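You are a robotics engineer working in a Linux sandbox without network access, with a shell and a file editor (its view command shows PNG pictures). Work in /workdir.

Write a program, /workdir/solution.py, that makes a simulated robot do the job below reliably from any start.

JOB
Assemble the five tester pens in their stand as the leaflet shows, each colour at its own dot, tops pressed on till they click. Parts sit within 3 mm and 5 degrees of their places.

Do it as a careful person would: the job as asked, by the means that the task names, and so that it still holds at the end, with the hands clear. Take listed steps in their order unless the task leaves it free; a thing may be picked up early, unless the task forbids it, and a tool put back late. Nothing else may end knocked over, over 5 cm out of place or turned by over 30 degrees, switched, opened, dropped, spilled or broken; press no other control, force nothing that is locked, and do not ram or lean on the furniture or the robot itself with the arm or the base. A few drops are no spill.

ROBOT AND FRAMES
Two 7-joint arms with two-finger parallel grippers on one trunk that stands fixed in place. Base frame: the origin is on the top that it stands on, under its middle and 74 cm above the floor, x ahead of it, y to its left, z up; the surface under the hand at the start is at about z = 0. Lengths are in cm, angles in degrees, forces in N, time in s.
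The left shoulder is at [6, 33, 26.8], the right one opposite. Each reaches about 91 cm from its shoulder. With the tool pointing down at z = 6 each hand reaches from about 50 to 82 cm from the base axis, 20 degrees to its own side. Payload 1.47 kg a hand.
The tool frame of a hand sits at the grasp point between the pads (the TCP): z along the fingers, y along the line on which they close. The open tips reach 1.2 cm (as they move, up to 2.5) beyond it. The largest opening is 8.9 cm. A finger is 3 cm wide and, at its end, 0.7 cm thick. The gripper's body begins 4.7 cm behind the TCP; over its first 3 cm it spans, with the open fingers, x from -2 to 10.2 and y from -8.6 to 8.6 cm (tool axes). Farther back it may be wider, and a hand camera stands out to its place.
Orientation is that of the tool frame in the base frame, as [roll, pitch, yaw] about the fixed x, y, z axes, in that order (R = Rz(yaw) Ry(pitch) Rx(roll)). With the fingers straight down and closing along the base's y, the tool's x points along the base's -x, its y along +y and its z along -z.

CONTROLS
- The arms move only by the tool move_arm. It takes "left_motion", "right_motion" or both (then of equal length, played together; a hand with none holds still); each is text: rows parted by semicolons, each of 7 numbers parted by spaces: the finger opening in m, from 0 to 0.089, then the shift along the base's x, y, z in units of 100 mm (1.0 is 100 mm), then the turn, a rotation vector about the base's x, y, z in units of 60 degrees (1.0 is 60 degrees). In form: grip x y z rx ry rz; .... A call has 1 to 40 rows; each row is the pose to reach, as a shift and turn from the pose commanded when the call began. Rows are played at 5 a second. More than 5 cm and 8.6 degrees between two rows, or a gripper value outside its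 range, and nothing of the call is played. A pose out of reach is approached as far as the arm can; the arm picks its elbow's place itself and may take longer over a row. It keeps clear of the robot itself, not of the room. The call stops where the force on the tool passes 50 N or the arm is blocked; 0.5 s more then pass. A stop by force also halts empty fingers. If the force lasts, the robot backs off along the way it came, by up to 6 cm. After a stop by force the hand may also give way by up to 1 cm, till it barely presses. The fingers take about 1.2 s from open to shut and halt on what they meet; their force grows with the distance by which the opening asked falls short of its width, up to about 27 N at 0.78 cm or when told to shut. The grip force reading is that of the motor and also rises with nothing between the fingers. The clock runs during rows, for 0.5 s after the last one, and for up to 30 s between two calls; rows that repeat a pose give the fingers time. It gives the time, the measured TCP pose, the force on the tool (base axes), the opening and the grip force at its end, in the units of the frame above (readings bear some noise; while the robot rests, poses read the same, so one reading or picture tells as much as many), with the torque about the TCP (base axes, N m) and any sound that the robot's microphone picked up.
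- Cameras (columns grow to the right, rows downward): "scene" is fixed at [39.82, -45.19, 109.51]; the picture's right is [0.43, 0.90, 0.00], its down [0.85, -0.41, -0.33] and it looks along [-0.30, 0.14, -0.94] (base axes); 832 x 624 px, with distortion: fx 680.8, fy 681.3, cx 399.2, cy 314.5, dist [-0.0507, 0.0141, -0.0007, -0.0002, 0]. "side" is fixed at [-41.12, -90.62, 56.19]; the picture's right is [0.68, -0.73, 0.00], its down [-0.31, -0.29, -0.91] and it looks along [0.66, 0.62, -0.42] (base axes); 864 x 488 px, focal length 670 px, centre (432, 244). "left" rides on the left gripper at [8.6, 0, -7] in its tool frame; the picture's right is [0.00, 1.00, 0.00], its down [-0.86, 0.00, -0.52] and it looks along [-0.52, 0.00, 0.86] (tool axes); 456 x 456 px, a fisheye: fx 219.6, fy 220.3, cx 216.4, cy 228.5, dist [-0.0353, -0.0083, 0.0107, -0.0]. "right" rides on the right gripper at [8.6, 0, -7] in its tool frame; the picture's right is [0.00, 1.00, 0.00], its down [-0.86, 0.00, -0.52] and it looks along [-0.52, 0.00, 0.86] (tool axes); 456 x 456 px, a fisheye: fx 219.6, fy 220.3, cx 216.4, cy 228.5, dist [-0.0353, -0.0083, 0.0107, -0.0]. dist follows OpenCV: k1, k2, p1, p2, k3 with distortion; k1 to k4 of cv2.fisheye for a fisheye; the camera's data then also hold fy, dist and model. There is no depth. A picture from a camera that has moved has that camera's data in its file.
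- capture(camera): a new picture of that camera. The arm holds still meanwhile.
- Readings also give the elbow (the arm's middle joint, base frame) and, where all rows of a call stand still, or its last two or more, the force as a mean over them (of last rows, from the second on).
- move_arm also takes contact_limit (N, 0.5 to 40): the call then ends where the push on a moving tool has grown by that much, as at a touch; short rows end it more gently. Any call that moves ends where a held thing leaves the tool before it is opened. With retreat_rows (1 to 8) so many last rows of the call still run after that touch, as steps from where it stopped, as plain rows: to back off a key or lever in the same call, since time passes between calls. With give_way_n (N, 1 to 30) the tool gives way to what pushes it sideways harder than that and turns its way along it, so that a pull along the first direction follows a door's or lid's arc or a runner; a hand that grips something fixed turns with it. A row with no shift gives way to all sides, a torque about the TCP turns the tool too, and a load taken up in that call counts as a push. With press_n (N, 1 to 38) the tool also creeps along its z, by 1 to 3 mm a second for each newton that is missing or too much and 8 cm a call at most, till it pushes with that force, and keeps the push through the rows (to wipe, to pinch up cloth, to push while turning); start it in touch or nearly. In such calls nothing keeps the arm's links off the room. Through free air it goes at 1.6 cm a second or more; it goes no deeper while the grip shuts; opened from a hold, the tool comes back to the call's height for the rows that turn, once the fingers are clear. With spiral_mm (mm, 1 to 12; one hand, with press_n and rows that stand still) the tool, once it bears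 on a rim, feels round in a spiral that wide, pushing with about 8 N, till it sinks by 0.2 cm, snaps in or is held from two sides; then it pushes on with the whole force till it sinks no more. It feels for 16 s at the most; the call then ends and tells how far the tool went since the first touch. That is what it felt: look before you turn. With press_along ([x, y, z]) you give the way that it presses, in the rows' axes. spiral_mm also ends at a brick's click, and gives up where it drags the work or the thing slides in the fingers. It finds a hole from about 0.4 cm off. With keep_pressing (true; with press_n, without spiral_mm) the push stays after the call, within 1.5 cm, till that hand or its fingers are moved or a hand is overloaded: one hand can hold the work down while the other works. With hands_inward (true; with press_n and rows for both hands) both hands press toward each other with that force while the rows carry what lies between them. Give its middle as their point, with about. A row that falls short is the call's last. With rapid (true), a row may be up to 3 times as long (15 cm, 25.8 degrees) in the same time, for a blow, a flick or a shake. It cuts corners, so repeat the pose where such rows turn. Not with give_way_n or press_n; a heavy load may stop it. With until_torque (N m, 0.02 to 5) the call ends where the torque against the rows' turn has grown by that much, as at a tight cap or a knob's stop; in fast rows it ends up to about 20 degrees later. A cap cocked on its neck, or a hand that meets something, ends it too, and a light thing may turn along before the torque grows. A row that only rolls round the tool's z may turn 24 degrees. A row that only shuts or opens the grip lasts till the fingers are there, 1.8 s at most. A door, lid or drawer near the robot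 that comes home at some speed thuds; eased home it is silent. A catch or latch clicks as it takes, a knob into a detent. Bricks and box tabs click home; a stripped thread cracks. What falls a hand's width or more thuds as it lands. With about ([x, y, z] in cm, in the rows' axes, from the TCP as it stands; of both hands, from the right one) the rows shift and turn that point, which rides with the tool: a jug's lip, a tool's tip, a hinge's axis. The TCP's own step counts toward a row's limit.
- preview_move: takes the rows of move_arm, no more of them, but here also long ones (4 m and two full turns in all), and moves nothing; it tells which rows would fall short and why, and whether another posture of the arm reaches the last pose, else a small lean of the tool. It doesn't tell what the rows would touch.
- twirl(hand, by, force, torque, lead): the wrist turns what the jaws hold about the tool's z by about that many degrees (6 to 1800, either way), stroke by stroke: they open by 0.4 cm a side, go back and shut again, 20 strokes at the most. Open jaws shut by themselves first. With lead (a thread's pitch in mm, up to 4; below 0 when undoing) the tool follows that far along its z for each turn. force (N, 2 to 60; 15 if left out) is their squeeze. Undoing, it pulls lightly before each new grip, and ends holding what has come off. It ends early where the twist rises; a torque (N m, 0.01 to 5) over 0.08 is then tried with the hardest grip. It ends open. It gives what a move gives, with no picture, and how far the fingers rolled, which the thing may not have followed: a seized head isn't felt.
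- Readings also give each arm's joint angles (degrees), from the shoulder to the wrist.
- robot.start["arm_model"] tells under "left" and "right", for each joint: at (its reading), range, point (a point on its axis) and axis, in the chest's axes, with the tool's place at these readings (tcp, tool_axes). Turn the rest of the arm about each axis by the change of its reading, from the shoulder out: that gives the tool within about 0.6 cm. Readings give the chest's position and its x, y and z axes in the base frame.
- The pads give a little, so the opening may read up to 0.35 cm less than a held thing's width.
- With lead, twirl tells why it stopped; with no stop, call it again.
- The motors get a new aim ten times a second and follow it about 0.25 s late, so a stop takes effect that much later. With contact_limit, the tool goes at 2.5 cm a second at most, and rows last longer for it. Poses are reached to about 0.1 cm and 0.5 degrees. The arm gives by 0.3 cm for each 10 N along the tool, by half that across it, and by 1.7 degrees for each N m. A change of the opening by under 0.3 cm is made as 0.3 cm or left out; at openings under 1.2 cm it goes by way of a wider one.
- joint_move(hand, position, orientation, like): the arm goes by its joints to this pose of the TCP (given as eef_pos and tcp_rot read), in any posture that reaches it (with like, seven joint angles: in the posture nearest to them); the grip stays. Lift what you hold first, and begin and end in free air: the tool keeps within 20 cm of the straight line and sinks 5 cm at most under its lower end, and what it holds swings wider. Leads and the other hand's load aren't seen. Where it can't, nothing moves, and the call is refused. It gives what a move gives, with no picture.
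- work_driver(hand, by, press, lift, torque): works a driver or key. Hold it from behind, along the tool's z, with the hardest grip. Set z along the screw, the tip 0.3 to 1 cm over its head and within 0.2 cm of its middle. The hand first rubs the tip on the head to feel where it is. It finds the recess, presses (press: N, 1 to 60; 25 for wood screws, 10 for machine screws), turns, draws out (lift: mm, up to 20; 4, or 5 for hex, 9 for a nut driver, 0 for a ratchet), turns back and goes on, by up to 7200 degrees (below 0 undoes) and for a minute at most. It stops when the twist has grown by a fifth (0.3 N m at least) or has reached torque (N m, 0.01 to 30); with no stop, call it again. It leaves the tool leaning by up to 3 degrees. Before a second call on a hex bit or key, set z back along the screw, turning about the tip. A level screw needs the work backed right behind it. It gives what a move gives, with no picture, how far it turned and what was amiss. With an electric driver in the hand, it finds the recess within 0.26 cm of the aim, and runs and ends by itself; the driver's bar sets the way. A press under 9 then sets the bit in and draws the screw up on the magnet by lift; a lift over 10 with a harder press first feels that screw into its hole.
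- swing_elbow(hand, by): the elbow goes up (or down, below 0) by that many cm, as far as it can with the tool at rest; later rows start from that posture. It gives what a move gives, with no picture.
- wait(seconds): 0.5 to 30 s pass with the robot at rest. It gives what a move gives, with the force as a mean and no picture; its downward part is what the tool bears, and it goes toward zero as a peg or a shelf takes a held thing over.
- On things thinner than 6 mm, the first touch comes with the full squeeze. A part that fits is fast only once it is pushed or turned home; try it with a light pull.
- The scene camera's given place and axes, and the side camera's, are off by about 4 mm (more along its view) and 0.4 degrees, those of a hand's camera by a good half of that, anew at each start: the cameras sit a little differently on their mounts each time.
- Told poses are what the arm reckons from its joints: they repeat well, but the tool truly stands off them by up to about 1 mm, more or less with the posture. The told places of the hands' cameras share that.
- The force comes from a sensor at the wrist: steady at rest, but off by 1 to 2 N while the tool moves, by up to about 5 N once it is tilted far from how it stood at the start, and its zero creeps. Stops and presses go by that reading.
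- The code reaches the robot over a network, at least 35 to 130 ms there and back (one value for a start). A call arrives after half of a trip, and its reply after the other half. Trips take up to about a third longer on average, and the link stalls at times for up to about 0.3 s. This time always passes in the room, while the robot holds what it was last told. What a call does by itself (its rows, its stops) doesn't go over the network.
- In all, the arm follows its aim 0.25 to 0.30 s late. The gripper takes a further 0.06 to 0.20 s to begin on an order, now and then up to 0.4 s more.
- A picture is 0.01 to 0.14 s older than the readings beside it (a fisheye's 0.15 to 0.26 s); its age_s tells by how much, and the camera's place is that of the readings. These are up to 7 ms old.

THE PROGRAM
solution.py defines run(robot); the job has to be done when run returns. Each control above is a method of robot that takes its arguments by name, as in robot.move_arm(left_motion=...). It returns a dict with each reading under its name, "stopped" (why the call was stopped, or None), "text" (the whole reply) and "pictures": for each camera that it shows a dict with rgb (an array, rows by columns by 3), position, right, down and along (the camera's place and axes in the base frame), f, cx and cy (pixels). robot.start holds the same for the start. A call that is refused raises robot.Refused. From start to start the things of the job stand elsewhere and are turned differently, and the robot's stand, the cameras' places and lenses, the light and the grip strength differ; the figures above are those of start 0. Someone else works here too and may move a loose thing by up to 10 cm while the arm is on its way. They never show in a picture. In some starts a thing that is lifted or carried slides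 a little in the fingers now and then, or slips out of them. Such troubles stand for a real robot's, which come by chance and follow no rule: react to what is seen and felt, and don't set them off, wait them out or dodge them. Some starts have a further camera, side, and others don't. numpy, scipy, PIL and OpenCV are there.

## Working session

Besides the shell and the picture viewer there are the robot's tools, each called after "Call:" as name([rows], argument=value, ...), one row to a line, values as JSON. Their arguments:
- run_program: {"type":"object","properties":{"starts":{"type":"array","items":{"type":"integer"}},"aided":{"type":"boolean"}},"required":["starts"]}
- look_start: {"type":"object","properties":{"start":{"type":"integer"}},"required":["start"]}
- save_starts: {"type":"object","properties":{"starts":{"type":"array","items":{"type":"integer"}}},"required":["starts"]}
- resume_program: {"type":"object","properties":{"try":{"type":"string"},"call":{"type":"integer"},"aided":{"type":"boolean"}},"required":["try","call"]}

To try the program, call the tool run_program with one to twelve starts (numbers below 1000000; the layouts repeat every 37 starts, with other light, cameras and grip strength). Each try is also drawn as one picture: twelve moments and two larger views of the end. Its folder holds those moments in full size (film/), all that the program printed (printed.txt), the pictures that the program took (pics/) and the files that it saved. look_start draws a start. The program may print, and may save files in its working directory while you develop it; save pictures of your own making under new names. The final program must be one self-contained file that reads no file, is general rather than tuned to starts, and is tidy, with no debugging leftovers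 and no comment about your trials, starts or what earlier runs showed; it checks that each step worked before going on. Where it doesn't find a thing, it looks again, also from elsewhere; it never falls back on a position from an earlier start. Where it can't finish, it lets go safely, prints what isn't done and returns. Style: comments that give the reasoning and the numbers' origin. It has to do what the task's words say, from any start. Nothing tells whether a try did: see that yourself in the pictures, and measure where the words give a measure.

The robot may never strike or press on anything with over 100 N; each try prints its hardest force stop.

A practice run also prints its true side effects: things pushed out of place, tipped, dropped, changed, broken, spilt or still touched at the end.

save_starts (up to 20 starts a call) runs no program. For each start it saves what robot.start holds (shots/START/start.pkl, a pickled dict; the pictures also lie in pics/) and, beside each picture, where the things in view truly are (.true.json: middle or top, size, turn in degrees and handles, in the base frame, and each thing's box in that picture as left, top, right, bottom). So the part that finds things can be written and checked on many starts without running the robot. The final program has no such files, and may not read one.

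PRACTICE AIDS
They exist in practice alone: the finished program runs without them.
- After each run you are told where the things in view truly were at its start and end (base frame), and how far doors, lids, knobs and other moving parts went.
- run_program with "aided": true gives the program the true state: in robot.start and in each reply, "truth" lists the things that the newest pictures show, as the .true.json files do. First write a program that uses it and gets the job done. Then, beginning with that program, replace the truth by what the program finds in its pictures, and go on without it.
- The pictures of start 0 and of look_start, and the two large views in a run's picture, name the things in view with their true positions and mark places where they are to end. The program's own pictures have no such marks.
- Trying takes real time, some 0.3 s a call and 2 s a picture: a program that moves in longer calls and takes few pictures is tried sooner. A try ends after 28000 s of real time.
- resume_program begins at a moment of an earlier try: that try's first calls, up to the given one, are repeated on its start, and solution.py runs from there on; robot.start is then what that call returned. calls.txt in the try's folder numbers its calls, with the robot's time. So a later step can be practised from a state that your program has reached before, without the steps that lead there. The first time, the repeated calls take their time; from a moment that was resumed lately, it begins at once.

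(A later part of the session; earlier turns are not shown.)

```bash
cd /workdir && ls && wc -l src/*.py && ls runs | tail -20 && md5sum solution.py final_c.py
```

```text
__pycache__
a.txt
aid.py
b.txt
build.sh
cal.pkl
chk.py
data.py
dbg.py
dir.pkl
e1.py
e2.py
e3.py
e4.py
e5.py
e6.py
ed.py
exp.py
exp2.py
exp_collect.py
final_a.py
final_b.py
final_c.py
fix.pkl
inj.py
inj2.py
inj3.py
job0.py
k0.py
kin0.py
lib0.py
o0.pkl
o0.txt
o0_old.txt
o1.pkl
o1.txt
o1_old.txt
off.py
pics
probe.py
probe2.py
res.sh
res2.sh
runs
saved.py
shake.py
shots
solution.py
src
src_026
src_039
src_044
src_047
src_050
src_054
src_058
src_063
src_068
src_076
src_089
st.py
start0
sweeps.pkl
t1.py
t10.py
t100.py
t101.py
t102.py
t103.py
t104.py
t105.py
t106.py
t107.py
t108.py
t109.py
t11.py
t110.py
t111.py
t12.py
t120.py
t121.py
t122.py
t123.py
t124.py
t13.py
t130.py
t131.py
t132.py
t133.py
t134.py
t14.py
t15.py
t16.py
t17.py
t18.py
t19.py
t2.py
t20.py
t21.py
t22.py
t23.py
t24.py
t25.py
t26.py
t27.py
t28.py
t29.py
t3.py
t30.py
t31.py
t32.py
t33.py
t34.py
t35.py
t4.py
t40.py
t41.py
t42.py
t43.py
t44.py
t45.py
t46.py
t47.py
t48.py
t49.py
t5.py
t50.py
t51.py
t52.py
t53.py
t54.py
t55.py
t56.py
t57.py
t6.py
t60.py
t61.py
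t62.py
t63.py
t7.py
t70.py
t71.py
t72.py
t73.py
t74.py
t75.py
t76.py
t77.py
t8.py
t80.py
t81.py
t82.py
t83.py
t84.py
t85.py
t86.py
t87.py
t9.py
t90.py
t91.py
t92.py
t93.py
t94.py
t95.py
takes.pkl
truth.py
tw.py
up.py
v
    22 src/00_head.py
   102 src/10_geometry.py
   133 src/20_body.py
   218 src/30_motion.py
    49 src/40_parts.py
   112 src/45_kit.py
   190 src/50_holds.py
   406 src/60_seeing.py
   291 src/70_bench.py
   272 src/80_handling.py
   266 src/85_job.py
     9 src/90_run.py
  2070 total
089_start624
089_start625
089_start626
089_start627
089_start628
089_start629
089_start630
089_start631
089_start632
089_start633
089_start634
089_start635
090_start625
090_start629
090_start634
090_start636
090_start646
090_start648
090_start659
090_start661
eef08d9f314fc3335d1a518ea0f5687e  solution.py
6c9bd315d2e83e055cbe8f84d6112e02  final_c.py
```

```bash
cd /workdir && cat src/45_kit.py src/50_holds.py
```

```text
# ---------------------------------------------------------------- the kit

# The stand, from the middle of its top: five holes and, 2.8 cm beside them, five coloured dots.
ROW = np.arange(2, -3, -1) * 4.2
HOLES, DOTS = (np.array([(x, y, 0) for y in ROW]) for x in (0.8, -2.0))
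DISCS, DISC_RADIUS = np.vstack([HOLES, DOTS]), 0.67
STAND = np.array([7.0, 23.0, 5.0])
# The board, from the middle of its top, with the wooden pieces on it (middle, size): the tops' rack, the refills'
# block and the barrels' two rails.
BOARD = np.array([18.0, 77.0, 0.9])
WOOD = (((-4.25, -26, 0.8), (3.5, 21, 1.6)), ((3.75, -26, 2.1), (3.5, 21, 4.2)),
        ((-3.0, 26, 0.8), (1.2, 21, 1.6)), ((3.5, 26, 0.8), (1.2, 21, 1.6)))
# Where the middle one of five parts is kept on the board: its tip and its axis.
KEPT = {'barrel': ((-5.8, 26, 1.8), (1, 0, 0)), 'refill': ((3.75, -26, 0.4), UP), 'top': ((-4.25, -26, 0.8), UP)}
# Height over the stand's top of each fitted part's tip, and of the rim that it goes through.
SEAT = {'barrel': -4.4, 'refill': -4.3, 'top': 6.6}
RIM = {'barrel': 0.0, 'refill': 7.4, 'top': 7.4}


class Surroundings:
    """What may stand around the free zones: nothing steeper than 2 in 1, nor higher than the leaflet (27 cm)."""

    def __init__(self, *zones):
        self.zones = [Rod([6, y, -200], [6, y, 200], 16) for y in (-33, 33)] + list(zones)

    def outside(self, points):
        return np.min([zone.distance(points) for zone in self.zones], 0)

    def distance(self, points):
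        return np.maximum(points[..., 2] - 27, (points[..., 2] - 2 * self.outside(points)) / np.sqrt(5))

    def admit(self, point):
        """Where a part is seen lying in the open, there is room for the fingers too."""
        if self.outside(point) > -3:
            self.zones.append(Rod(point - 200 * UP, point + 200 * UP, 4))


def wall(direction, distance):
    """Everything beyond that distance along a level direction."""
    return Box(np.multiply(direction, distance + 100), tool_axes(UP, direction), [200, 600, 600])


def room_around(board):
    """The arms stay low only over the board and toward the robot, as the leaflet stands 1.5 cm behind it and other
    work beside it. They also keep from the wall behind the table, and go 25 cm beyond its left end at the most."""
    x, y, _ = board.origin
    return [Surroundings(board.box([-39.7, 0, 0], [100, 99, 400])), wall([1, 0, 0], x + 36), wall([0, 1, 0], y + 85)]


class Kit:
    """Where the board and the stand are. `order` names the colour of each dot."""

    def __init__(self, board, stand, order):
        self.board, self.stand, self.order = board, stand, order

    table = property(lambda self: Box((self.board.origin[2] - BOARD[2] - 5) * UP, np.eye(3), [400, 400, 10]))
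    plate = property(lambda self: self.board.box(-BOARD[2] / 2 * UP, BOARD))
    holder = property(lambda self: self.stand.box(-STAND[2] / 2 * UP, STAND))
    wood = property(lambda self: [self.board.box(*piece) for piece in WOOD])
    walls = property(lambda self: [self.holder] + self.wood)
    solids = property(lambda self: [self.table, self.plate] + self.walls)

    def hole(self, colour):
        return self.stand.at(HOLES[self.order.index(colour)])

    def fitted(self, kind, colour):
        return Part(kind, colour, self.hole(colour) + SEAT[kind] * UP, UP)

    def slots(self, kind, colour):
        tip, axis = KEPT[kind]
        return [Part(kind, colour, self.board.at(np.add(tip, [0, y, 0])), self.board.axes @ axis) for y in ROW]

    def spots(self):
        """Flat places to lay a part on: on the table at the board's ends and on the robot's side, and between the
        emptied rails."""
        ends = (-11, 42.5), (-3, 42.5), (1, 46.5), (5, 42.5)
        spots = self.board.at(np.array([(x, side * y, 0) for x, y in ends for side in (-1, 1)]
                                       + [(-13.5, y, 0) for y in range(-32, 33, 16)] + [(0.25, 22, 0), (0.25, 30, 0)]))
        return spots[clearance(FEET + MAST, spots[:, None], 0) > 8]

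    def floor(self, points):
        """The height of what a lying part rests on at these points; on the rails that is their notches."""
        height = np.full(points.shape[:-1], self.board.origin[2] - BOARD[2])
        for box, notch in zip([self.plate] + self.walls, (0, 0, 0, 0, 0.4, 0.4)):
            over = (np.abs((points - box.centre) @ box.axes) < box.half)[..., :2].all(-1)
            height = np.where(over, np.maximum(height, box.centre[2] + box.half[2] - notch), height)
        return height

    def inland(self, points):
        """How far inside the board's long edges these points lie."""
        return BOARD[0] / 2 - np.abs((points - self.board.origin) @ self.board.axes[:, 0])

    def on_end(self, part):
        """Whether the part stands about on the board or the table, rather than in a hole or on a pen."""
        return part.upright and abs(part.tip[2] - self.floor(part.tip)) < 0.2

    def loose(self, part):
        return not part.upright or self.on_end(part)

    def lying(self, kind, colour, middle, yaw):
        """The part as it comes to rest there: at the slope that brings its middle lowest."""
        part = Part(kind, colour, middle, heading(yaw))
        along, radius = np.array([(s, r) for a, b, r in SHAPES[kind] for s in np.linspace(a + 0.15, b - 0.15, 7)]).T
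        along -= part.length / 2
        slopes = np.radians(np.arange(-30, 31))[:, None]
        # A step too high to lean on is a wall, and the part's end only seems to be over it.
        floor, level = self.floor(part.at(along)), self.floor(part.tip)
        floor[floor > level + 0.3 * part.length] = level
        heights = (floor + radius * np.cos(slopes) - along * np.sin(slopes)).max(1)
        best = np.argmin(heights + 0.02 * np.abs(slopes[:, 0]))
        axis = part.axis * np.cos(slopes[best]) + UP * np.sin(slopes[best])
        return part.placed([*middle[:2], heights[best]] - axis * part.length / 2, axis)
# ---------------------------------------------------------------- ways to hold a part

# Holds with the pads on the part's sides, from which it can be fitted. The fingers lean from square to its axis
# (0 degrees) toward its upper end (90); their leading corner lies `along` the axis and `depth` past it. A lying
# part has to be stood up, and a lean near 45 shares that quarter turn between taking and fitting.
# Each row: lean, along, depth, cost (how much less sure it is than the best).
SQUARE = {('barrel', False): ((40, 6.9, 1.1, 0), (35, 6.5, 1.0, 0.1), (30, 7.3, 1.0, 0.1), (40, 11.3, 1.2, 0.5),
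                              (40, 7.0, 0.48, 2), (25, 7.4, 0.48, 2), (10, 7.7, 0.48, 2)),
          ('barrel', True): ((90, 9.6, 1.5, 0), (70, 10.0, 1.1, 0.5), (50, 10.6, 1.1, 1)),
          ('refill', False): ((30, 10.2, 0.22, 0), (22, 10.4, 0.22, 0.2), (0, 11.5, 0.22, 0)),
          ('refill', True): ((90, 9.1, 1.5, 0), (70, 9.5, 1.0, 0.7), (50, 9.9, 0.9, 1.5)),
          ('top', False): ((30, 2.5, 0.55, 0), (38, 2.3, 0.55, 0.2), (45, 2.3, 0.55, 0.5), (0, 3.9, 0.55, 0.3)),
          ('top', True): ((90, 1.4, 1.5, 0), (75, 1.9, 1.1, 0.5), (60, 2.4, 1.1, 1))}
# Gaps below the first figure rule a pose out; the second covers what seeing and moving are commonly off by.
LEAST_GAP, GOOD_GAP = 0.12, 0.4
# Among lying parts the fingers come down to 0.1 cm over the floor. Leaning ones need less room there.
FLOOR_GAP = 0.1
LEANS = np.outer((1, -1), (0.1, 10, 18, 25, 32, 40)).ravel()


class Hold:
    """A tool pose at a part, with the opening to come with and the one at which the fingers should meet it.
    Holds of one `style` have the part in the same place in the hand."""

    def __init__(self, part, position, R, opening, width, cost, style=None):
        self.part, self.position, self.R = part, position, R
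        self.opening, self.width, self.cost, self.style = opening, width, cost, style

    held = property(lambda self: self.gripped(self.part.in_tool(self.position, self.R), self.width))

    @staticmethod
    def gripped(part, width):
        """The pads centre a part (tool frame) and, unless they hold it from end to end, turn it square to them."""
        axis = part.axis if width > 2 else unit(part.axis * [1, 0, 1])
        return part.placed(part.centre * [1, 0, 1] - axis * part.length / 2, axis)

    def following(self, part):
        """The same hold on the part as it is seen to lie now."""
        swing = turn(UP, bearing(part.axis) - bearing(self.part.axis))
        position = part.centre + swing @ (self.position - self.part.centre)
        return Hold(part, position, swing @ self.R, self.opening, self.width, self.cost, self.style)

    def resembles(self, other):
        """Within 1.5 cm and 25 degrees."""
        return np.linalg.norm(self.position - other.position) < 1.5 and np.sum(self.R * other.R) > 2.81


def square_holds(part):
    width = 2 * part.radius
    if part.upright:
        normals = [unit(np.cross(part.axis, heading(a))) for a in range(0, 360, 15)]
    else:
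        normals = [unit(UP - part.axis * part.axis[2])]
    holds = []
    for (lean, along, depth, cost), flip in itertools.product(SQUARE[part.kind, part.upright], (1, -1)):
        c, s = np.cos(np.radians(lean)), np.sin(np.radians(lean))
        for normal in normals:
            R = tool_axes(-c * normal - s * part.axis, flip * (c * part.axis - s * normal))
            position = part.at(along) - depth * normal - R @ [1.5 * flip, 0, finger_reach(width)]
            holds.append(Hold(part, position, R, width + 1.0, width, cost, (lean, along, flip)))
    return holds


def on_corner(corner, yaw, lean, opening):
    """Tool poses with the fingers' low corners about these points, leaning by `lean` toward the heading `yaw`.
    A negative lean does the same with the hand turned half round."""
    side = np.where(np.signbit(lean), -1, 1)[:, None]
    c, s = np.cos(np.radians(lean))[:, None], np.abs(np.sin(np.radians(lean)))[:, None]
    z, x = -c * UP - s * heading(yaw), side * (c * heading(yaw) - s * UP)
    return corner - 1.5 * side * x - finger_reach(opening)[:, None] * z, np.stack([x, np.cross(z, x), z], -1)


def on_pad(along, lean, height):
    """How far inside a leaning pad's edges a point lies, at this height over its low corner and this far along
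    the way it leans."""
    lean = np.radians(np.abs(lean))
    return np.minimum(along + np.minimum(height / np.tan(lean), 3 * np.cos(lean)), height * np.tan(lean) - along)


def loose_holds(part):
    """Holds that are only good for lifting a lying part out of a corner. The fingers may close at a slant to its
    axis: it then turns between the pads until they meet its sides. From 60 degrees on a top may jam across its
    corners, and from 70 it is held from end to end. It can spring out of such holds, so they are the last choice."""
    yaw, lean, middle = (v.ravel() for v in np.meshgrid(np.arange(0, 360, 5), LEANS, np.arange(-3, 1, 0.1)))
    along, across = heading(yaw) @ part.outline().T + middle[:, None], heading(yaw + 90) @ part.outline().T
    slant = np.degrees(np.arcsin(np.abs(heading(yaw + 90) @ part.axis).clip(0, 1)))
    depth = part.radius - FLOOR_GAP
    inside, centred = on_pad(along, lean[:, None], depth), on_pad(middle, lean, depth)
    # Its middle should meet the pads, the more so the more it has to turn. At a steep slant both far corners must too.
    corners = np.minimum(*(np.where(v > v.max(1, keepdims=True) - 0.12, inside, -1).max(1) for v in (across, -across)))
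    margin = np.where(slant > 40, np.minimum(corners, centred), centred + 0.5 - slant / 45)
    passed = on_pad(along, lean[:, None], 2 * depth) > -0.3
    low, high = np.where(passed, across, 0).min(1), np.where(passed, across, 0).max(1)
    width = np.minimum(np.where(slant > 70, high - low, 2 * part.radius), WIDEST)
    corner = part.centre + heading(yaw + 90) * (low + high)[:, None] / 2 - heading(yaw) * middle[:, None] - depth * UP
    position, R = on_corner(corner, yaw, lean, width)
    # The pads' front edge should also be 0.4 cm past its axis, or it may be squeezed out.
    bite = depth * np.cos(np.radians(lean)) + middle * np.sin(np.radians(np.abs(lean)))
    cost = (np.abs(lean) / 40 + np.interp(slant, (0, 55, 75, 90), (0, 1.2, 8, 7)) + 3 * np.maximum(0, 0.9 - margin)
            + 8 * np.maximum(0, 0.42 - bite) + 4 * (margin < 0.3))
    return [Hold(part, position[k], R[k], high[k] - low[k] + 0.7, width[k], cost[k], (yaw[k] // 30, lean[k]))
            for k in np.nonzero((margin > -0.2) & (high - low + 0.7 < WIDEST))[0]]


def pad_pushes(point, way, depth):
    """Tool poses that push along the way with one finger's pad, whose low corner is `depth` under the point.
    The other finger goes ahead: beyond what is pushed or, with the hand tilted back, over it."""
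    holds = []
    for (opening, tilt), side in itertools.product(((8.5, 14), (5.0, 24), (8.5, 0), (5.5, 0), (5.5, -20)), (90, -90)):
        lean, middle = (v.ravel() for v in np.meshgrid(LEANS, np.arange(-3, 1, 0.15)))
        yaw, lifted = np.full(len(lean), bearing(way) + side), turn(np.cross(way, UP), tilt)
        position, R = on_corner(unit(way) * opening / 2, yaw, lean, np.full(len(lean), opening))
        corner = point - heading(yaw) * middle[:, None] + (0.7 * np.sin(np.radians(max(tilt, 0))) - depth) * UP
        margin = on_pad(middle, lean, depth)
        cost = np.abs(lean) / 40 + abs(tilt) / 30 + 2 * np.maximum(0, 1.2 - margin)
        holds += [Hold(None, corner[k] + lifted @ position[k], lifted @ R[k], opening, opening, cost[k],
                       (opening, tilt, side, lean[k])) for k in np.nonzero(margin > 0.2)[0]]
    return holds


def edge_pushes(point, way, depth):
    """Tool poses that push with the narrow side of the shut fingers. A part slips off that more easily than off a pad,
    but the hand is slimmer this way and can tilt aside, to pass between the pens and the leaflet."""
    holds, lean = [], np.array([0.1, -0.1, 18, -18])
    position, R = on_corner(0, np.full(4, bearing(way)), lean, np.zeros(4))
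    for tilt, aside, k in itertools.product((0, 12, -12, 19, -19, 26, -26), np.arange(-2, 3) * 0.4, range(4)):
        corner = point + aside * np.cross(UP, unit(way)) + (0.7 * np.sin(np.radians(abs(tilt))) - depth) * UP
        tilted, cost = turn(way, tilt), abs(lean[k]) / 40 + abs(tilt) / 30 + 2 * abs(aside)
        holds.append(Hold(None, corner + tilted @ position[k], tilted @ R[k], 0, 0, cost, (tilt, lean[k])))
    return holds


def gripper_gaps(positions, R, openings, widths, solids):
    """The least gap from the gripper to the solids, as it comes down from above and closes, for each pose."""
    finger = np.vstack([FINGER_POINTS, KNUCKLE_BALLS])
    tips = finger[finger[:, 2] == 0]
    palm = PALM_BALLS + [0, 0, 0, 0.4]
    gaps, live = np.full(len(R), 9.0), np.arange(len(R))
    for shape, opening, rise in ((tips, openings, 0), (tips, widths, 0), (palm, None, 0), (finger, openings, 0),
                                 (finger, widths, 0), (finger, openings, 1.5), (finger, openings, 4), (palm, None, 4)):
        if not len(live):
            break
        balls = shape if opening is None else both_fingers(shape, opening[live])
        points = placed(balls, positions[live] + rise * UP, R[live])
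        middle = points.mean((0, 1))
        span = np.linalg.norm(points - middle, axis=-1).max() + balls[..., 3].max()
        near = [solid for solid in solids if solid.distance(middle) < span + 1]
        gaps[live] = np.minimum(gaps[live], clearance(near, points, balls[..., 3]))
        live = live[gaps[live] > LEAST_GAP]
    return gaps


def clear_holds(holds, solids, shifts=(0,)):
    """Those of the holds that keep clear of the solids at each of the shifts, the narrow ones at a higher cost,
    best first."""
    if not holds:
        return []
    positions, *rest = (np.array([getattr(hold, name) for hold in holds])
                        for name in ('position', 'R', 'opening', 'width'))
    gaps = np.min([gripper_gaps(positions + shift, *rest, solids + FEET + MAST) for shift in shifts], 0)
    for hold, gap in zip(holds, gaps):
        hold.cost += 8 * max(0, GOOD_GAP - gap) + 0.5 * max(0, 1 - gap)
    return sorted((hold for hold, gap in zip(holds, gaps) if gap > LEAST_GAP), key=lambda hold: hold.cost)


def by_style(holds):
    styles = {}
    for hold in holds:
        styles.setdefault(hold.style, []).append(hold)
    return list(styles.values())


def standing_holds(held, tip, width):
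    """Tool poses that stand the held part (tool frame) upright with its tip there, one for each 6 degrees."""
    part = held.placed(tip, UP)
    own = tool_axes(held.axis, [0, 1, 0])
    turns = [tool_axes(UP, heading(a)) @ own.T for a in range(0, 360, 6)]
    return [Hold(part, tip - R @ held.tip, R, width + 0.8, width, 0) for R in turns]


def lying_holds(held, R, kit, spot, width):
    """Tool poses that lay the held part flat on the spot, tilted as by R, one for each 15 degrees. A part that was
    taken loosely may sit 1.3 cm off along its axis, so it is better if both its ends have that much room."""
    holds = []
    for yaw in range(0, 360, 15):
        part, turned = kit.lying(*held.key, spot, yaw), turn(UP, yaw - bearing(R @ held.axis)) @ R
        cost = 3 * max(0, 0.5 - clearance(kit.walls, part.at(np.array([-1.3, part.length + 1.3])), 0))
        if abs(part.axis[2]) < 0.05:
            holds.append(Hold(part, part.centre - turned @ held.centre, turned, width + 1.0, width, cost, (*spot, yaw)))
    return holds
```

```bash
cd /workdir && cat src/80_handling.py
```

```text
# ---------------------------------------------------------------- reaching, taking and moving parts

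HOVER = 8.0
# How far each part's tip is taken past its rim: a barrel until its shoulder meets the hole's edge, a refill until
# the fingers are 0.5 cm over the barrel, a top by the length of its spigot.
DEPTH = {'barrel': 1.8, 'refill': 8.6, 'top': 0.8}
# The cost of a place from which a part can't be fitted. Some chance is added, so that it doesn't come to lie at
# the same one over and over.
NO_PROSPECT = 25


class Option(collections.namedtuple('Option', 'cost hand hold q')):
    """A hand's posture above a hold."""

    @property
    def effort(self):
        """The cost with the way there, and with the other arm's way to its rest."""
        return self.cost + np.linalg.norm(self.q - self.hand.q) / 150 + 1.5 * (not self.hand.other.parked)


def easiest(options):
    return min(options, key=lambda option: option.effort, default=None)


class Handling(Bench):
    """`aimed` are the holds gone to in the present step, and `shunned` those of steps that failed. `prospects` keeps
    for the present step what it would cost to fit a part from each place that it might be laid at."""

    def __init__(self, robot):
        super().__init__(robot)
        self.aimed, self.shunned, self.prospects, self.taken = [], [], {}, None
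        self.laid_out, self.slides = set(), 0

    def options(self, hands, holds, rise, solids, way=None):
        """The postures from which a hand can come down by `rise` to one of the holds, and go on along the way."""
        found, shifts = [], [rise * UP, np.zeros(3)] + ([] if way is None else [way])
        for hand in hands if holds else ():
            positions, R = np.array([hold.position + shifts for hold in holds]), np.array([hold.R for hold in holds])
            q, cost = hand.postures(positions, R, PALM_BALLS, solids, seeds=np.clip(200 // len(holds), 8, 40))
            cost += [[hold.cost + 1.5 * sum(map(hold.resembles, self.shunned))] for hold in holds]
            found += [Option(cost[i, j], hand, holds[i], q[i, j]) for i, j in zip(*np.nonzero(np.isfinite(cost)))]
        return found

    def visit(self, option, what):
        """Brings the option's hand above its hold."""
        if option is None:
            raise Trouble('no hand gets to the ' + what)
        _, hand, hold, q = option
        self.aimed.append(hold)
        if not hand.held:
            hand.set_opening(hold.opening)
        self.go(hand, q)
        self.check_grip(hand)
        return hand, hold

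    def fittings(self, hand, held, width):
        """The options for bringing the held part to full depth in its place."""
        kind, colour = held.key
        solids = self.obstacles(held.key, *self.fitted.intersection(pen(colour)))
        holds = standing_holds(held, self.kit.hole(colour) + (RIM[kind] - DEPTH[kind]) * UP, width)
        return self.options([hand], clear_holds(holds, solids), DEPTH[kind] + 5, solids)

    def placing(self, hand, held, R, width):
        """The best option for laying the held part on a free spot, or None. It may end a little off, so spots away
        from walls are better, and what counts most is that it can be taken for fitting as it then lies."""
        handiest, best = [], None
        for spot in self.kit.spots():
            holds = lying_holds(held, R, self.kit, spot, width)
            if holds and set(self.loose_near(spot, held.length + 2)) <= {held.key}:
                solids = self.around(holds[0].part, held.key)
                narrow = max(0, 5 - clearance(self.kit.walls, (spot + UP)[None], 0))
                options = [option._replace(cost=option.cost + narrow)
                           for option in self.options([hand], clear_holds(holds, solids), HOVER, solids)]
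                handiest += filter(None, (easiest(o for o in options if o.hold is hold) for hold in holds))
        for option in sorted(handiest, key=lambda option: option.effort):
            # A prospect of 4 is good enough to stop looking.
            if best and option.effort + 4 > best.effort:
                break
            part, place = option.hold.part, option.hold.style
            if place not in self.prospects:
                then = self.plan(part, square_holds(part), self.on_to_stand)
                self.prospects[place] = then.cost if then else NO_PROSPECT + hand.random.uniform(0, 4)
            best = easiest(filter(None, (best, option._replace(cost=option.cost + self.prospects[place]))))
        return best

    def on_to_stand(self, starts):
        """Adds to options that hold a part alike what it costs to go on and fit it."""
        hand, hold, q = starts[0].hand, starts[0].hold, np.array([start.q for start in starts])
        onward = np.min([np.full(len(q), np.inf)] + [end.cost + np.linalg.norm(q - end.q, axis=1) / 150
                                                     for end in self.fittings(hand, hold.held, hold.width)], 0)
        return [start._replace(cost=start.cost + more) for start, more in zip(starts, onward)]

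    def on_to_spot(self, starts):
        """The easiest of the options if its part can be laid down, and dearer if that leads no further."""
        start = easiest(starts)
        end = self.placing(start.hand, start.hold.held, start.hold.R, start.hold.width)
        return [start._replace(cost=start.cost + 12 * (end.cost > NO_PROSPECT))] if end else []

    def plan(self, part, holds, onward, bound=np.inf):
        """The best option for taking the part and going onward with it at an effort below the bound, or None."""
        solids, best = self.around(part, part.key), None
        hands = sorted(self.hands, key=lambda hand: hand.parked)
        for hand, group in itertools.product(hands, by_style(clear_holds(holds, solids))):
            bound = best.effort if best else bound
            if Option(group[0].cost, hand, None, hand.q).effort < bound:
                starts = [start for start in self.options([hand], group[:24], HOVER, solids) if start.effort < bound]
                best = easiest(start for start in starts and onward(starts) if start.effort < bound) or best
        return best

    def lower(self, hand, hold, short=0.25):
        """Comes down to within `short` of the hold, the last 2 cm slowly and ready to stop at a touch."""
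        hand.reach(hold.position + 2 * UP, hold.R, contact_limit=6)
        hand.aim(np.zeros(3), hold.position + 2 * UP)
        hand.shift(hold.position - hand.position, step=0.4, contact_limit=4)
        if hand.position[2] > hold.position[2] + short:
            raise Trouble('the fingers met something on their way down')

    def take(self, option, loosely=False):
        """Takes and lifts the option's part. It is looked at once more first, as it may have been moved meanwhile;
        after two setbacks it has been inspected from elsewhere, and that counts for more."""
        hand, hold = self.visit(option, option.hold.part.name)
        part = self.glance(hand, hold.part) or self.setbacks[hold.part.key] >= 2 and hold.part
        if not part:
            raise Trouble('the %s is not where it was' % hold.part.name)
        self.taken = hold = hold.following(part)
        self.unsure.update(set(self.loose_near(part.centre, 5)) if part.kind == 'top' else ())
        self.lower(hand, hold)
        if part.kind == 'refill' and not part.upright:
            # It is so thin that the fingertips have to touch what it lies on.
            hand.shift(-0.2 * UP, step=0.05, contact_limit=1.5)
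        held = part.in_tool(hand.position, hand.R)
        # The full squeeze comes at 0.78 cm under the part's width.
        hand.set_opening(0 if loosely else max(hold.width - 0.9, 0))
        width = hand.width
        if loosely:
            # It should be held by its sides, by the ends of its thick piece, or by its full length.
            firm = 0.3 < width < 2.6 or -0.055 < width - part.length < 0.4
        else:
            firm = -0.35 < width - hold.width < 0.3
        if not firm:
            hand.set_opening(hold.opening)
            raise Trouble('the fingers closed to %.1f cm on the %s' % (width, part.name))
        hand.grip, hand.heard = (0.55 if loosely else width), ''
        del self.parts[part.key]
        # A move ends early if the part turns between the pads.
        lifted = hand.position + HOVER * UP
        for _ in range(3):
            if not hand.shift(lifted - hand.position)['stopped']:
                break
        hand.held = hold.gripped(held, hand.width)
        self.check_grip(hand)

    def check_grip(self, hand):
        if hand.held and hand.width < hand.grip - 0.25:
            part, hand.held = hand.load, None
            self.last_seen[part.key] = part.centre
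            self.unsure.update(self.loose_near(part.centre, 8))
            raise Trouble('the %s slipped from the fingers' % part.name)

    def let_go(self, hand, part, opening, rise):
        hand.set_opening(opening)
        hand.held, self.parts[part.key] = None, part
        hand.shift(rise * UP)

    def set_down(self, option):
        """Lowers the held part to the option's hold until it touches, and leaves it there. One that goes back into
        a slot may have turned between the pads, so the slot is felt for along them."""
        hand, hold = self.visit(option, 'place for the part that it holds')
        hand.reach(hold.position + 5 * UP, hold.R, contact_limit=6)
        sunk = self.kit.floor(hold.part.tip) - hold.part.tip[2] if hold.part.upright else 0
        for aside in (0, 0.4, -0.4, 0.8, -0.8, 1.2, -1.2, 0):
            above = hold.position + 5 * UP + aside * np.cross(UP, hold.R[:, 1])
            hand.aim(np.zeros(3), above)
            hand.shift(-5.1 * UP, step=0.3, contact_limit=2.5)
            if sunk < 0.5 or hand.position[2] - hold.position[2] < sunk - 0.5:
                break
        self.unsure.add(hold.part.key)
        self.let_go(hand, hold.part, max(hold.opening, hand.width + 0.6), HOVER)

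    def put_back(self, hand):
        self.set_down(easiest(self.options([hand], [self.taken], HOVER, self.around(self.taken.part))))

    def lay_down(self, hand):
        self.set_down(self.placing(hand, hand.held, self.taken.R, hand.width))

    def move_out(self, key, bound):
        """Lifts a lying part out of a corner and lays it where it can be taken properly."""
        part = self.parts[key]
        option = not part.upright and self.plan(part, loose_holds(part), self.on_to_spot, bound)
        if option:
            self.take(option, loosely=True)
            self.lay_down(option.hand)
            self.laid_out.add(key)
        return bool(option)

    def pushes(self, holds, way, solids, staying):
        """The options for these pushes: clear of all solids at first, and of those `staying` along the way."""
        holds = clear_holds(clear_holds(holds, solids), staying, np.outer((0.33, 0.67, 1), way))
        return self.options(self.hands, [group[0] for group in by_style(holds)], HOVER, solids, way)

    def push(self, option, way, force):
        """Gives how far the hand got."""
        hand, hold = self.visit(option, 'place to push at')
        self.lower(hand, hold)
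        hand.shift(way, step=0.3, contact_limit=force)
        gone = (hand.position - hold.position) @ unit(way)
        # Arm and fingers have given way by about 0.05 cm for each newton, and have to come free before they rise.
        hand.shift(-(0.1 + 0.05 * force) * unit(way))
        hand.reach(hand.position + HOVER * UP, hand.R, contact_limit=8)
        return gone

    def sweep(self, key, poses, margin=-np.inf):
        """Pushes parts that lie too close to each other and to the walls toward a place with room for the fingers,
        1 cm beyond one's ends and 2.8 cm to its sides. It goes 6 cm at a time, since they turn and roll on the way.
        Parts on the board are kept `margin` cm from its long edges, or brought farther in."""
        keys, steps, ways = self.loose_near(self.parts[key].centre, 7), np.r_[0, 2:24:0.5], {}
        parts = [self.parts[key] for key in keys]
        # Beside the pens and the robot it is the palm that needs room, 1.7 and 3 cm more than the fingers.
        pens = self.kit.stand.box(-STAND[2] * UP, STAND + [3.4, -2, 0])
        for last, direction in itertools.product(parts, heading(self.kit.board.yaw + np.arange(4) * 90)):
            ahead = [part for part in parts if (part.centre - last.centre) @ direction > -0.5
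                     and abs(np.cross(part.centre - last.centre, direction)[2]) < 2.8]
            cores = np.array([part.at(np.linspace(1.8, part.length - 1.8, 4)) for part in ahead])
            cores = cores + np.multiply.outer(steps, direction)[:, None, None]
            room, inland = clearance(self.kit.walls + FEET, cores, 0), self.kit.inland(cores.mean(2))
            brink = (inland[0] > 0) & (inland < np.minimum(margin, inland[0] + 1))
            blocked = (brink | (room < [part.radius - 0.25 for part in ahead])).any(1) & (steps > 0)
            room = np.min([room, clearance([pens], cores, 0), clearance(MAST + FEET, cores, 3)], 0)
            cost = 0.15 * steps + 4 * np.maximum(0, 2.8 - room.max(1)) + 99 * np.cumsum(blocked)
            # One that lies by itself may be best left where it is.
            cost[0] += 99 * (len(parts) > 1 or last.upright)
            if cost.min() < 6 and cost.argmin() > 0:
                way = direction * (min(steps[cost.argmin()], 6) + GOOD_GAP)
                # A top on end only slides unless it is pushed well above its middle.
                point = last.at(last.length / 2 + last.upright)
                point -= direction * (max(last.radius, *last.outline() @ -direction) + GOOD_GAP)
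                option = easiest(self.pushes(poses(point, way, last.radius - FLOOR_GAP), way, self.around(last),
                                             self.around(last, *(part.key for part in ahead))))
                if option:
                    ways[option.effort + 3 * cost.min()] = option, way, ahead
        if not ways:
            return False
        option, way, ahead = ways[min(ways)]
        self.unsure.update(keys)
        gone = self.push(option, way, 4)
        for part in ahead:
            self.parts[part.key] = part.placed(part.tip + unit(way) * max(gone - GOOD_GAP, 0), part.axis)
        if gone < 1.5:
            raise Trouble('the parts jammed')
        return True

    def slide_board(self, key, within, pushes):
        """Close to its own feet the robot can hardly bring its hands down. A part on the board within so many cm
        of one is brought out by pushing the board away at the refills' block, unless that has been done so often.
        The board may end 5 cm out of place, so each push is kept short enough to leave it within 4.5 cm."""
        centre, block = self.parts[key].centre, self.kit.wood[1]
        outward = min(((centre - foot.centre) * [1, 1, 0] for foot in FEET), key=np.linalg.norm)
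        if self.slides >= pushes or np.linalg.norm(outward) > within or self.kit.plate.distance(centre) > 1:
            return False
        staying = [self.kit.holder] + self.room + [solid for key in self.fitted for solid in self.parts[key].solids()]
        moved = self.kit.board.origin - self.board_home
        for direction in sorted(heading(self.kit.board.yaw + np.array([0, 90, -90])), key=lambda d: -d @ outward)[:2]:
            far = np.sqrt(max(4.5 ** 2 - np.cross(moved, direction)[2] ** 2, 0)) - moved @ direction
            way = direction * (min(far, 4) + 0.6)
            point = block.centre + (block.half[2] - 0.8) * UP
            point -= direction * (np.abs(direction @ block.axes) @ block.half + 0.6)
            option = far > 1 and easiest(self.pushes(pad_pushes(point, way, 0.8), way, self.obstacles(), staying))
            if option:
                self.doubtful, self.slides = True, self.slides + 1
                self.push(option, way, 15)
                return True
        return False
```

```bash
cd /workdir && cat src/85_job.py src/90_run.py
```

```text
# ---------------------------------------------------------------- the job

# Where to feel next for an opening that was missed, in steps along the pads (x) and across them (y). The pads centre
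# a part across themselves, so most of the doubt lies along them.
PROBES = ((0, 0), (1, 0), (-1, 0), (0.5, 0.85), (-0.5, -0.85), (-0.5, 0.85), (0.5, -0.85), (2, 0), (-2, 0),
          (1.5, 0.85), (-1.5, -0.85), (-1.5, 0.85), (1.5, -0.85), (0, 1.7), (0, -1.7), (3, 0), (-3, 0))
PROBE_STEP = {'barrel': 0.5, 'refill': 0.4, 'top': 0.28}
# The depth past the rim that shows a part to be inside: a barrel's narrow point is 1 cm long, and beside its barrel
# a refill would come down on the stand at 7.4 cm.
ENTERED = {'barrel': 0.9, 'refill': 8}
# Where the fingertips close on a pen without and with its top: the height over the stand, and its width there.
# That is 0.9 cm down from the edge; any deeper, the thick part of a finger would meet a leaning neighbour.
UPPER_END = {'barrel': (6.5, 1.16), 'top': (8.5, 1.3)}
# A part counts as proud from about half the height by which it can stick: a barrel 2.4 cm, a top 0.8 cm.
PROUD = {'barrel': 1.2, 'top': 0.45}
# A part is given up after so many failed steps, or after so many looks that found it sitting wrong.
PATIENCE, CHECKS = 8, 5


class Job(Handling):
    def __init__(self, robot):
        super().__init__(robot)
        self.clicked, self.confirmed, self.checks = set(), set(), collections.Counter()

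    def feel(self, hand, rim, depth, step):
        """Lowers the held part from over the rim. Gives how deep its tip got and whether it touched anything."""
        hand.aim(hand.held.tip, rim + 0.6 * UP)
        reply = hand.shift(-(depth + 0.6) * UP, step=step, contact_limit=2.5)
        self.check_grip(hand)
        return rim[2] - hand.load.tip[2], bool(reply['stopped'])

    def press(self, hand, key, forces):
        """Presses down with rising force until the part clicks home. A top takes about 14 N."""
        for force in forces:
            if 'snap' not in hand.heard:
                hand.shift(np.zeros(3), rest=8, press_n=force, press_along=[0, 0, -1])
        if 'snap' in hand.heard:
            self.clicked.add(key)
        # This takes the load off the arm, which has also given way sideways under it.
        hand.shift(0.6 * UP)

    def insert(self, hand):
        """Feels for the opening and takes the held part into it."""
        kind, colour = key = hand.held.key
        across = unit(hand.R[:, 1] * [1, 1, 0])
        steps = PROBE_STEP[kind] * np.array([np.cross(UP, across), across])
        for probe in PROBES:
            rim = self.kit.hole(colour) + RIM[kind] * UP + probe @ steps
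            if kind == 'top':
                depth, touched = self.feel(hand, rim, DEPTH[kind] + 0.6, 0.1)
                astray = touched and depth > 0.35
                if astray:
                    self.press(hand, key, (15, 19))
                    # A top that slides between the pads is pushed home later. One that bears the force without
                    # a click is askew, or beside a leaning barrel with its shoulder on the rim.
                    if key in self.clicked or rim[2] - hand.load.tip[2] > depth + 0.2:
                        return
            else:
                depth = self.feel(hand, rim, DEPTH[kind], 0.4)[0]
                if depth > ENTERED[kind]:
                    return
                # A refill that slid down beside the barrel may have turned between the pads, and is taken anew.
                astray = depth > 2
            hand.shift((rim[2] + 0.6 - hand.load.tip[2]) * UP, step=1.5)
            if astray:
                break
        self.upright.discard(colour)
        raise Trouble('the %s found no way in' % hand.held.name)

    def carry(self, hand, width):
        """Brings the held part over its place, and gives the tool's pose for it at full depth."""
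        return self.visit(easiest(self.fittings(hand, hand.held, width)), 'stand with the ' + hand.held.name)[1]

    def fit(self, key, bound):
        """Takes the part and puts it in its place, unless no hold leads there at an effort below the bound."""
        kind, part = key[0], self.parts[key]
        option = self.plan(part, square_holds(part), self.on_to_stand, bound)
        if not option:
            return False
        hand, width = option.hand, option.hold.width
        self.take(option)
        goal = self.carry(hand, width)
        if not self.unmoved(self.stand_in(hand.look())):
            self.find_stand_again([hand])
            goal = self.carry(hand, width)
        hand.reach(goal.position + (DEPTH[kind] + 0.6) * UP, goal.R, contact_limit=6)
        self.insert(hand)
        if kind == 'barrel':
            # Its shoulder catches on the hole's edge while it is gripped; it slides home between loosened pads.
            hand.set_opening(width + 0.3)
        self.let_go(hand, self.kit.fitted(*key), width + 0.8, 7)
        self.fitted.add(key)
        self.unsure.discard(key)
        if kind == 'refill':
            # It hardly shows through the barrel; the depth that it was felt to reach has to do.
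            self.confirmed.add(key)
        elif kind == 'top' and key not in self.clicked:
            self.confirm(key)
        return True

    def confirm(self, key):
        """Looks whether all fitted parts of this one's kind sit right. One that stands proud or hasn't clicked is
        pushed home. A pen is stood straight if its top seems off by half of the 0.3 cm allowed; a little more is
        put down to the camera each time that this has been done. Little shows of a barrel in its hole, so where
        the pictures don't tell, the fingers feel for it."""
        keys = [other for other in PARTS if other[0] == key[0] and other in self.fitted]
        self.checks.update(set(keys) - self.confirmed)
        views, top = self.pen_views(), key[0] == 'top'
        if len(views) < 2:
            self.find_stand_again()
            raise Trouble('the pens do not show plainly')
        self.confirmed.difference_update(keys)
        for key, offset in [(key, self.off_seat(key, views)) for key in keys]:
            proud = offset is not None and (offset[2] > PROUD[key[0]] or top and key not in self.clicked)
            askew = offset is None or top and (proud or np.hypot(*offset[:2]) > 0.11 + 0.04 * self.checks[key])
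            if proud:
                self.push_home(key)
            if askew:
                self.straighten(key)
            if not (askew if top else proud):
                self.confirmed.add(key)
        return True

    def from_above(self, colour, height, sides, opening):
        """Brings a hand over a pen, for its fingertips to come straight down to that height over the stand."""
        position = self.kit.hole(colour) + (height + finger_reach(opening)) * UP
        holds = [Hold(None, position, tool_axes(-UP, side), opening, opening, 0) for side in sides]
        return self.visit(easiest(self.options(self.hands, holds, 5, self.obstacles(*pen(colour)))), colour + ' pen')

    def push_home(self, key):
        """Presses a part into its seat with the shut fingertips, for when it stuck or slid between the pads."""
        kind, colour = key
        hand, hold = self.from_above(colour, SEAT[kind] + SHAPES[kind][-1][1] + 2.5, heading(np.arange(4) * 90), 0)
        hand.heard = ''
        self.lower(hand, hold)
        if hand.shift(-2.8 * UP, step=0.2, contact_limit=2.5)['stopped']:
            self.press(hand, key, (16, 22) if kind == 'top' else (5,))
        hand.shift(5 * UP)

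    def straighten(self, key):
        """A barrel may lean by 5 degrees in its hole, 0.8 cm at the rim, and is too clear to see which way.
        Closing the fingers on its rim or its top across the row and then along it stands it up. One that leans
        both ways may roll back round the hole's edge after the first closing, so that is done once more."""
        kind, colour = key
        height, width = UPPER_END[kind]
        for side in self.kit.stand.axes.T[[1, 0, 1]]:
            hand, hold = self.from_above(colour, height, (side, -side), width + 2.1)
            self.lower(hand, hold, short=0.55)
            hand.set_opening(width - 0.4)
            found = hand.width > width - 0.25
            hand.set_opening(width + 1)
            hand.shift(5 * UP)
            if not found:
                if not self.find_stand_again():
                    for record in (self.fitted, self.confirmed, self.clicked):
                        record.discard(key)
                    del self.parts[key]
                    self.last_seen.pop(key, None)
                self.upright.discard(colour)
                raise Trouble('the fingers missed the %s %s' % key[::-1])
        self.upright.add(colour)
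        return True

    def recover(self):
        """Gets the hands clear and empty. What a hand holds goes back where it was or else to a free spot; for a top
        that lay, perhaps propped on something, the free spot is better."""
        for hand in self.hands:
            if hand.position[2] < 20:
                hand.shift(min(20 - hand.position[2], HOVER) * UP, contact_limit=8)
            lay = hand.held and hand.held.kind == 'top' and not self.taken.part.upright
            for release in ((self.lay_down, self.put_back) if lay else (self.put_back, self.lay_down)) * 2:
                try:
                    self.check_grip(hand)
                    if hand.held:
                        release(hand)
                except Trouble as trouble:
                    print('Setback:', trouble)

    def pending(self):
        """The parts to fit, or else to check, next: all barrels, then all refills, then all tops, as the leaflet
        has it. The row is filled from its right end, where the barrels' holds leave the least choice."""
        colours = self.kit.order[::-1]
        for kind in SHAPES:
            keys = [(kind, colour) for colour in colours]
            unchecked = self.fitted - self.confirmed if kind in UPPER_END else ()
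            todo = ([key for key in keys if key not in self.fitted and self.setbacks[key] < PATIENCE]
                    or [key for key in keys if key in unchecked and self.checks[key] < CHECKS])
            if todo:
                return sorted(todo, key=lambda key: int(self.setbacks[key]))
            colours = [key[1] for key in keys if key in self.fitted]
        return []

    def steps(self, todo):
        """What could be done next, in order of preference. Parts that can be taken as they lie go first, which
        makes room for the rest."""
        if todo[0] in self.fitted:
            yield self.confirm, todo[0]
        if self.doubtful:
            yield lambda key: self.review() or True, todo[0]
        for key in sorted(todo[::-1], key=lambda key: int(self.setbacks[key])):
            if key[0] != 'barrel' and key[1] not in self.upright:
                yield lambda key: self.straighten(('barrel', key[1])), key
        for key in todo:
            if key in self.unsure or key not in self.parts:
                yield lambda key: self.inspect(key) or True, key
        sure_fit, any_fit = (functools.partial(self.fit, bound=bound) for bound in (9, 30))
        # The middle bound admits a top held squarely from end to end.
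        sure_move, fair_move, any_move = (functools.partial(self.move_out, bound=bound) for bound in (9, 14, 30))
        pad_sweep, edge_sweep = (functools.partial(self.sweep, poses=poses) for poses in (pad_pushes, edge_pushes))
        # A top swings aside by up to 1.2 cm when it is pushed. Off the board's side it would roll to the robot.
        safe_sweep = functools.partial(pad_sweep, margin=1.2)
        near, far = (functools.partial(self.slide_board, within=cm, pushes=n) for cm, n in ((15, 1), (24, 3)))
        # Tops lie about at the start, and other parts after a mishap; only these stand to gain from being moved first.
        # Each part makes its pen taller, so it waits while another one lies at the foot of that pen.
        awkward = [key for key in todo if key not in self.laid_out
                   and (key[0] == 'top' or self.setbacks[key] >= 1 and not self.parts[key].upright)]
        ready = [key for key in todo if set(todo).intersection(self.loose_near(self.kit.hole(key[1]), 7)) <= {key}]
        # The pictures don't tell which way up a top on end stands, so it is pushed over before it is taken.
        standing = [key for key in todo if self.kit.on_end(self.parts[key])]
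        # Six pushes bring a part out of any corner, if they help at all.
        fresh = [key for key in awkward if self.setbacks[key] < 1.5]
        for step, keys in ((pad_sweep, standing), (edge_sweep, standing),
                           (any_fit, [key for key in ready if key not in awkward]), (sure_fit, ready),
                           (sure_move, awkward), (near, awkward), (safe_sweep, fresh), (any_fit, ready),
                           (fair_move, awkward), (pad_sweep, fresh), (any_move, awkward),
                           (pad_sweep, awkward), (edge_sweep, awkward), (far, awkward),
                           (any_fit, todo), (any_move, todo), (far, todo)):
            yield from ((step, key) for key in keys)

    def advance(self, todo):
        for step, key in self.steps(todo):
            self.aimed, self.prospects = [], {}
            try:
                if step(key):
                    self.setbacks[key] += 0.25 * (key not in self.fitted and bool(self.aimed))
                    return
            except Trouble as trouble:
                print('Setback:', trouble)
                self.setbacks[key] += 1
                self.shunned += self.aimed
                self.unsure.add(key)
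                self.laid_out.discard(key)
                self.recover()
                return
        self.setbacks.update(todo * 2)
        self.unsure.update(todo)

    def work(self):
        for _ in range(3):
            try:
                self.survey()
            except Trouble as trouble:
                print('Setback:', trouble)
            else:
                while self.pending():
                    self.advance(self.pending())
                return

    def leave(self):
        """Opens the fingers low over the table if a part could not be set down, and draws both arms back."""
        for hand in self.hands:
            if hand.held:
                hand.shift(-min(hand.position[2], 24) * UP, step=0.7, contact_limit=2.5)
                self.let_go(hand, hand.load, hand.width + 1, HOVER)
            if not hand.parked:
                hand.travel(Hand.REST, self.obstacles())
def run(robot):
    job = Job(robot)
    for stage in (job.work, job.leave):
        try:
            stage()
        except Exception as trouble:  # Whatever went wrong, the hands still have to let go and draw back.
            print('Stopped:', trouble)
    missing = ['%s %s' % key[::-1] for key in PARTS if key not in job.confirmed]
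    print('Not known to sit right: ' + ', '.join(missing) if missing else 'All five pens are assembled.')
```

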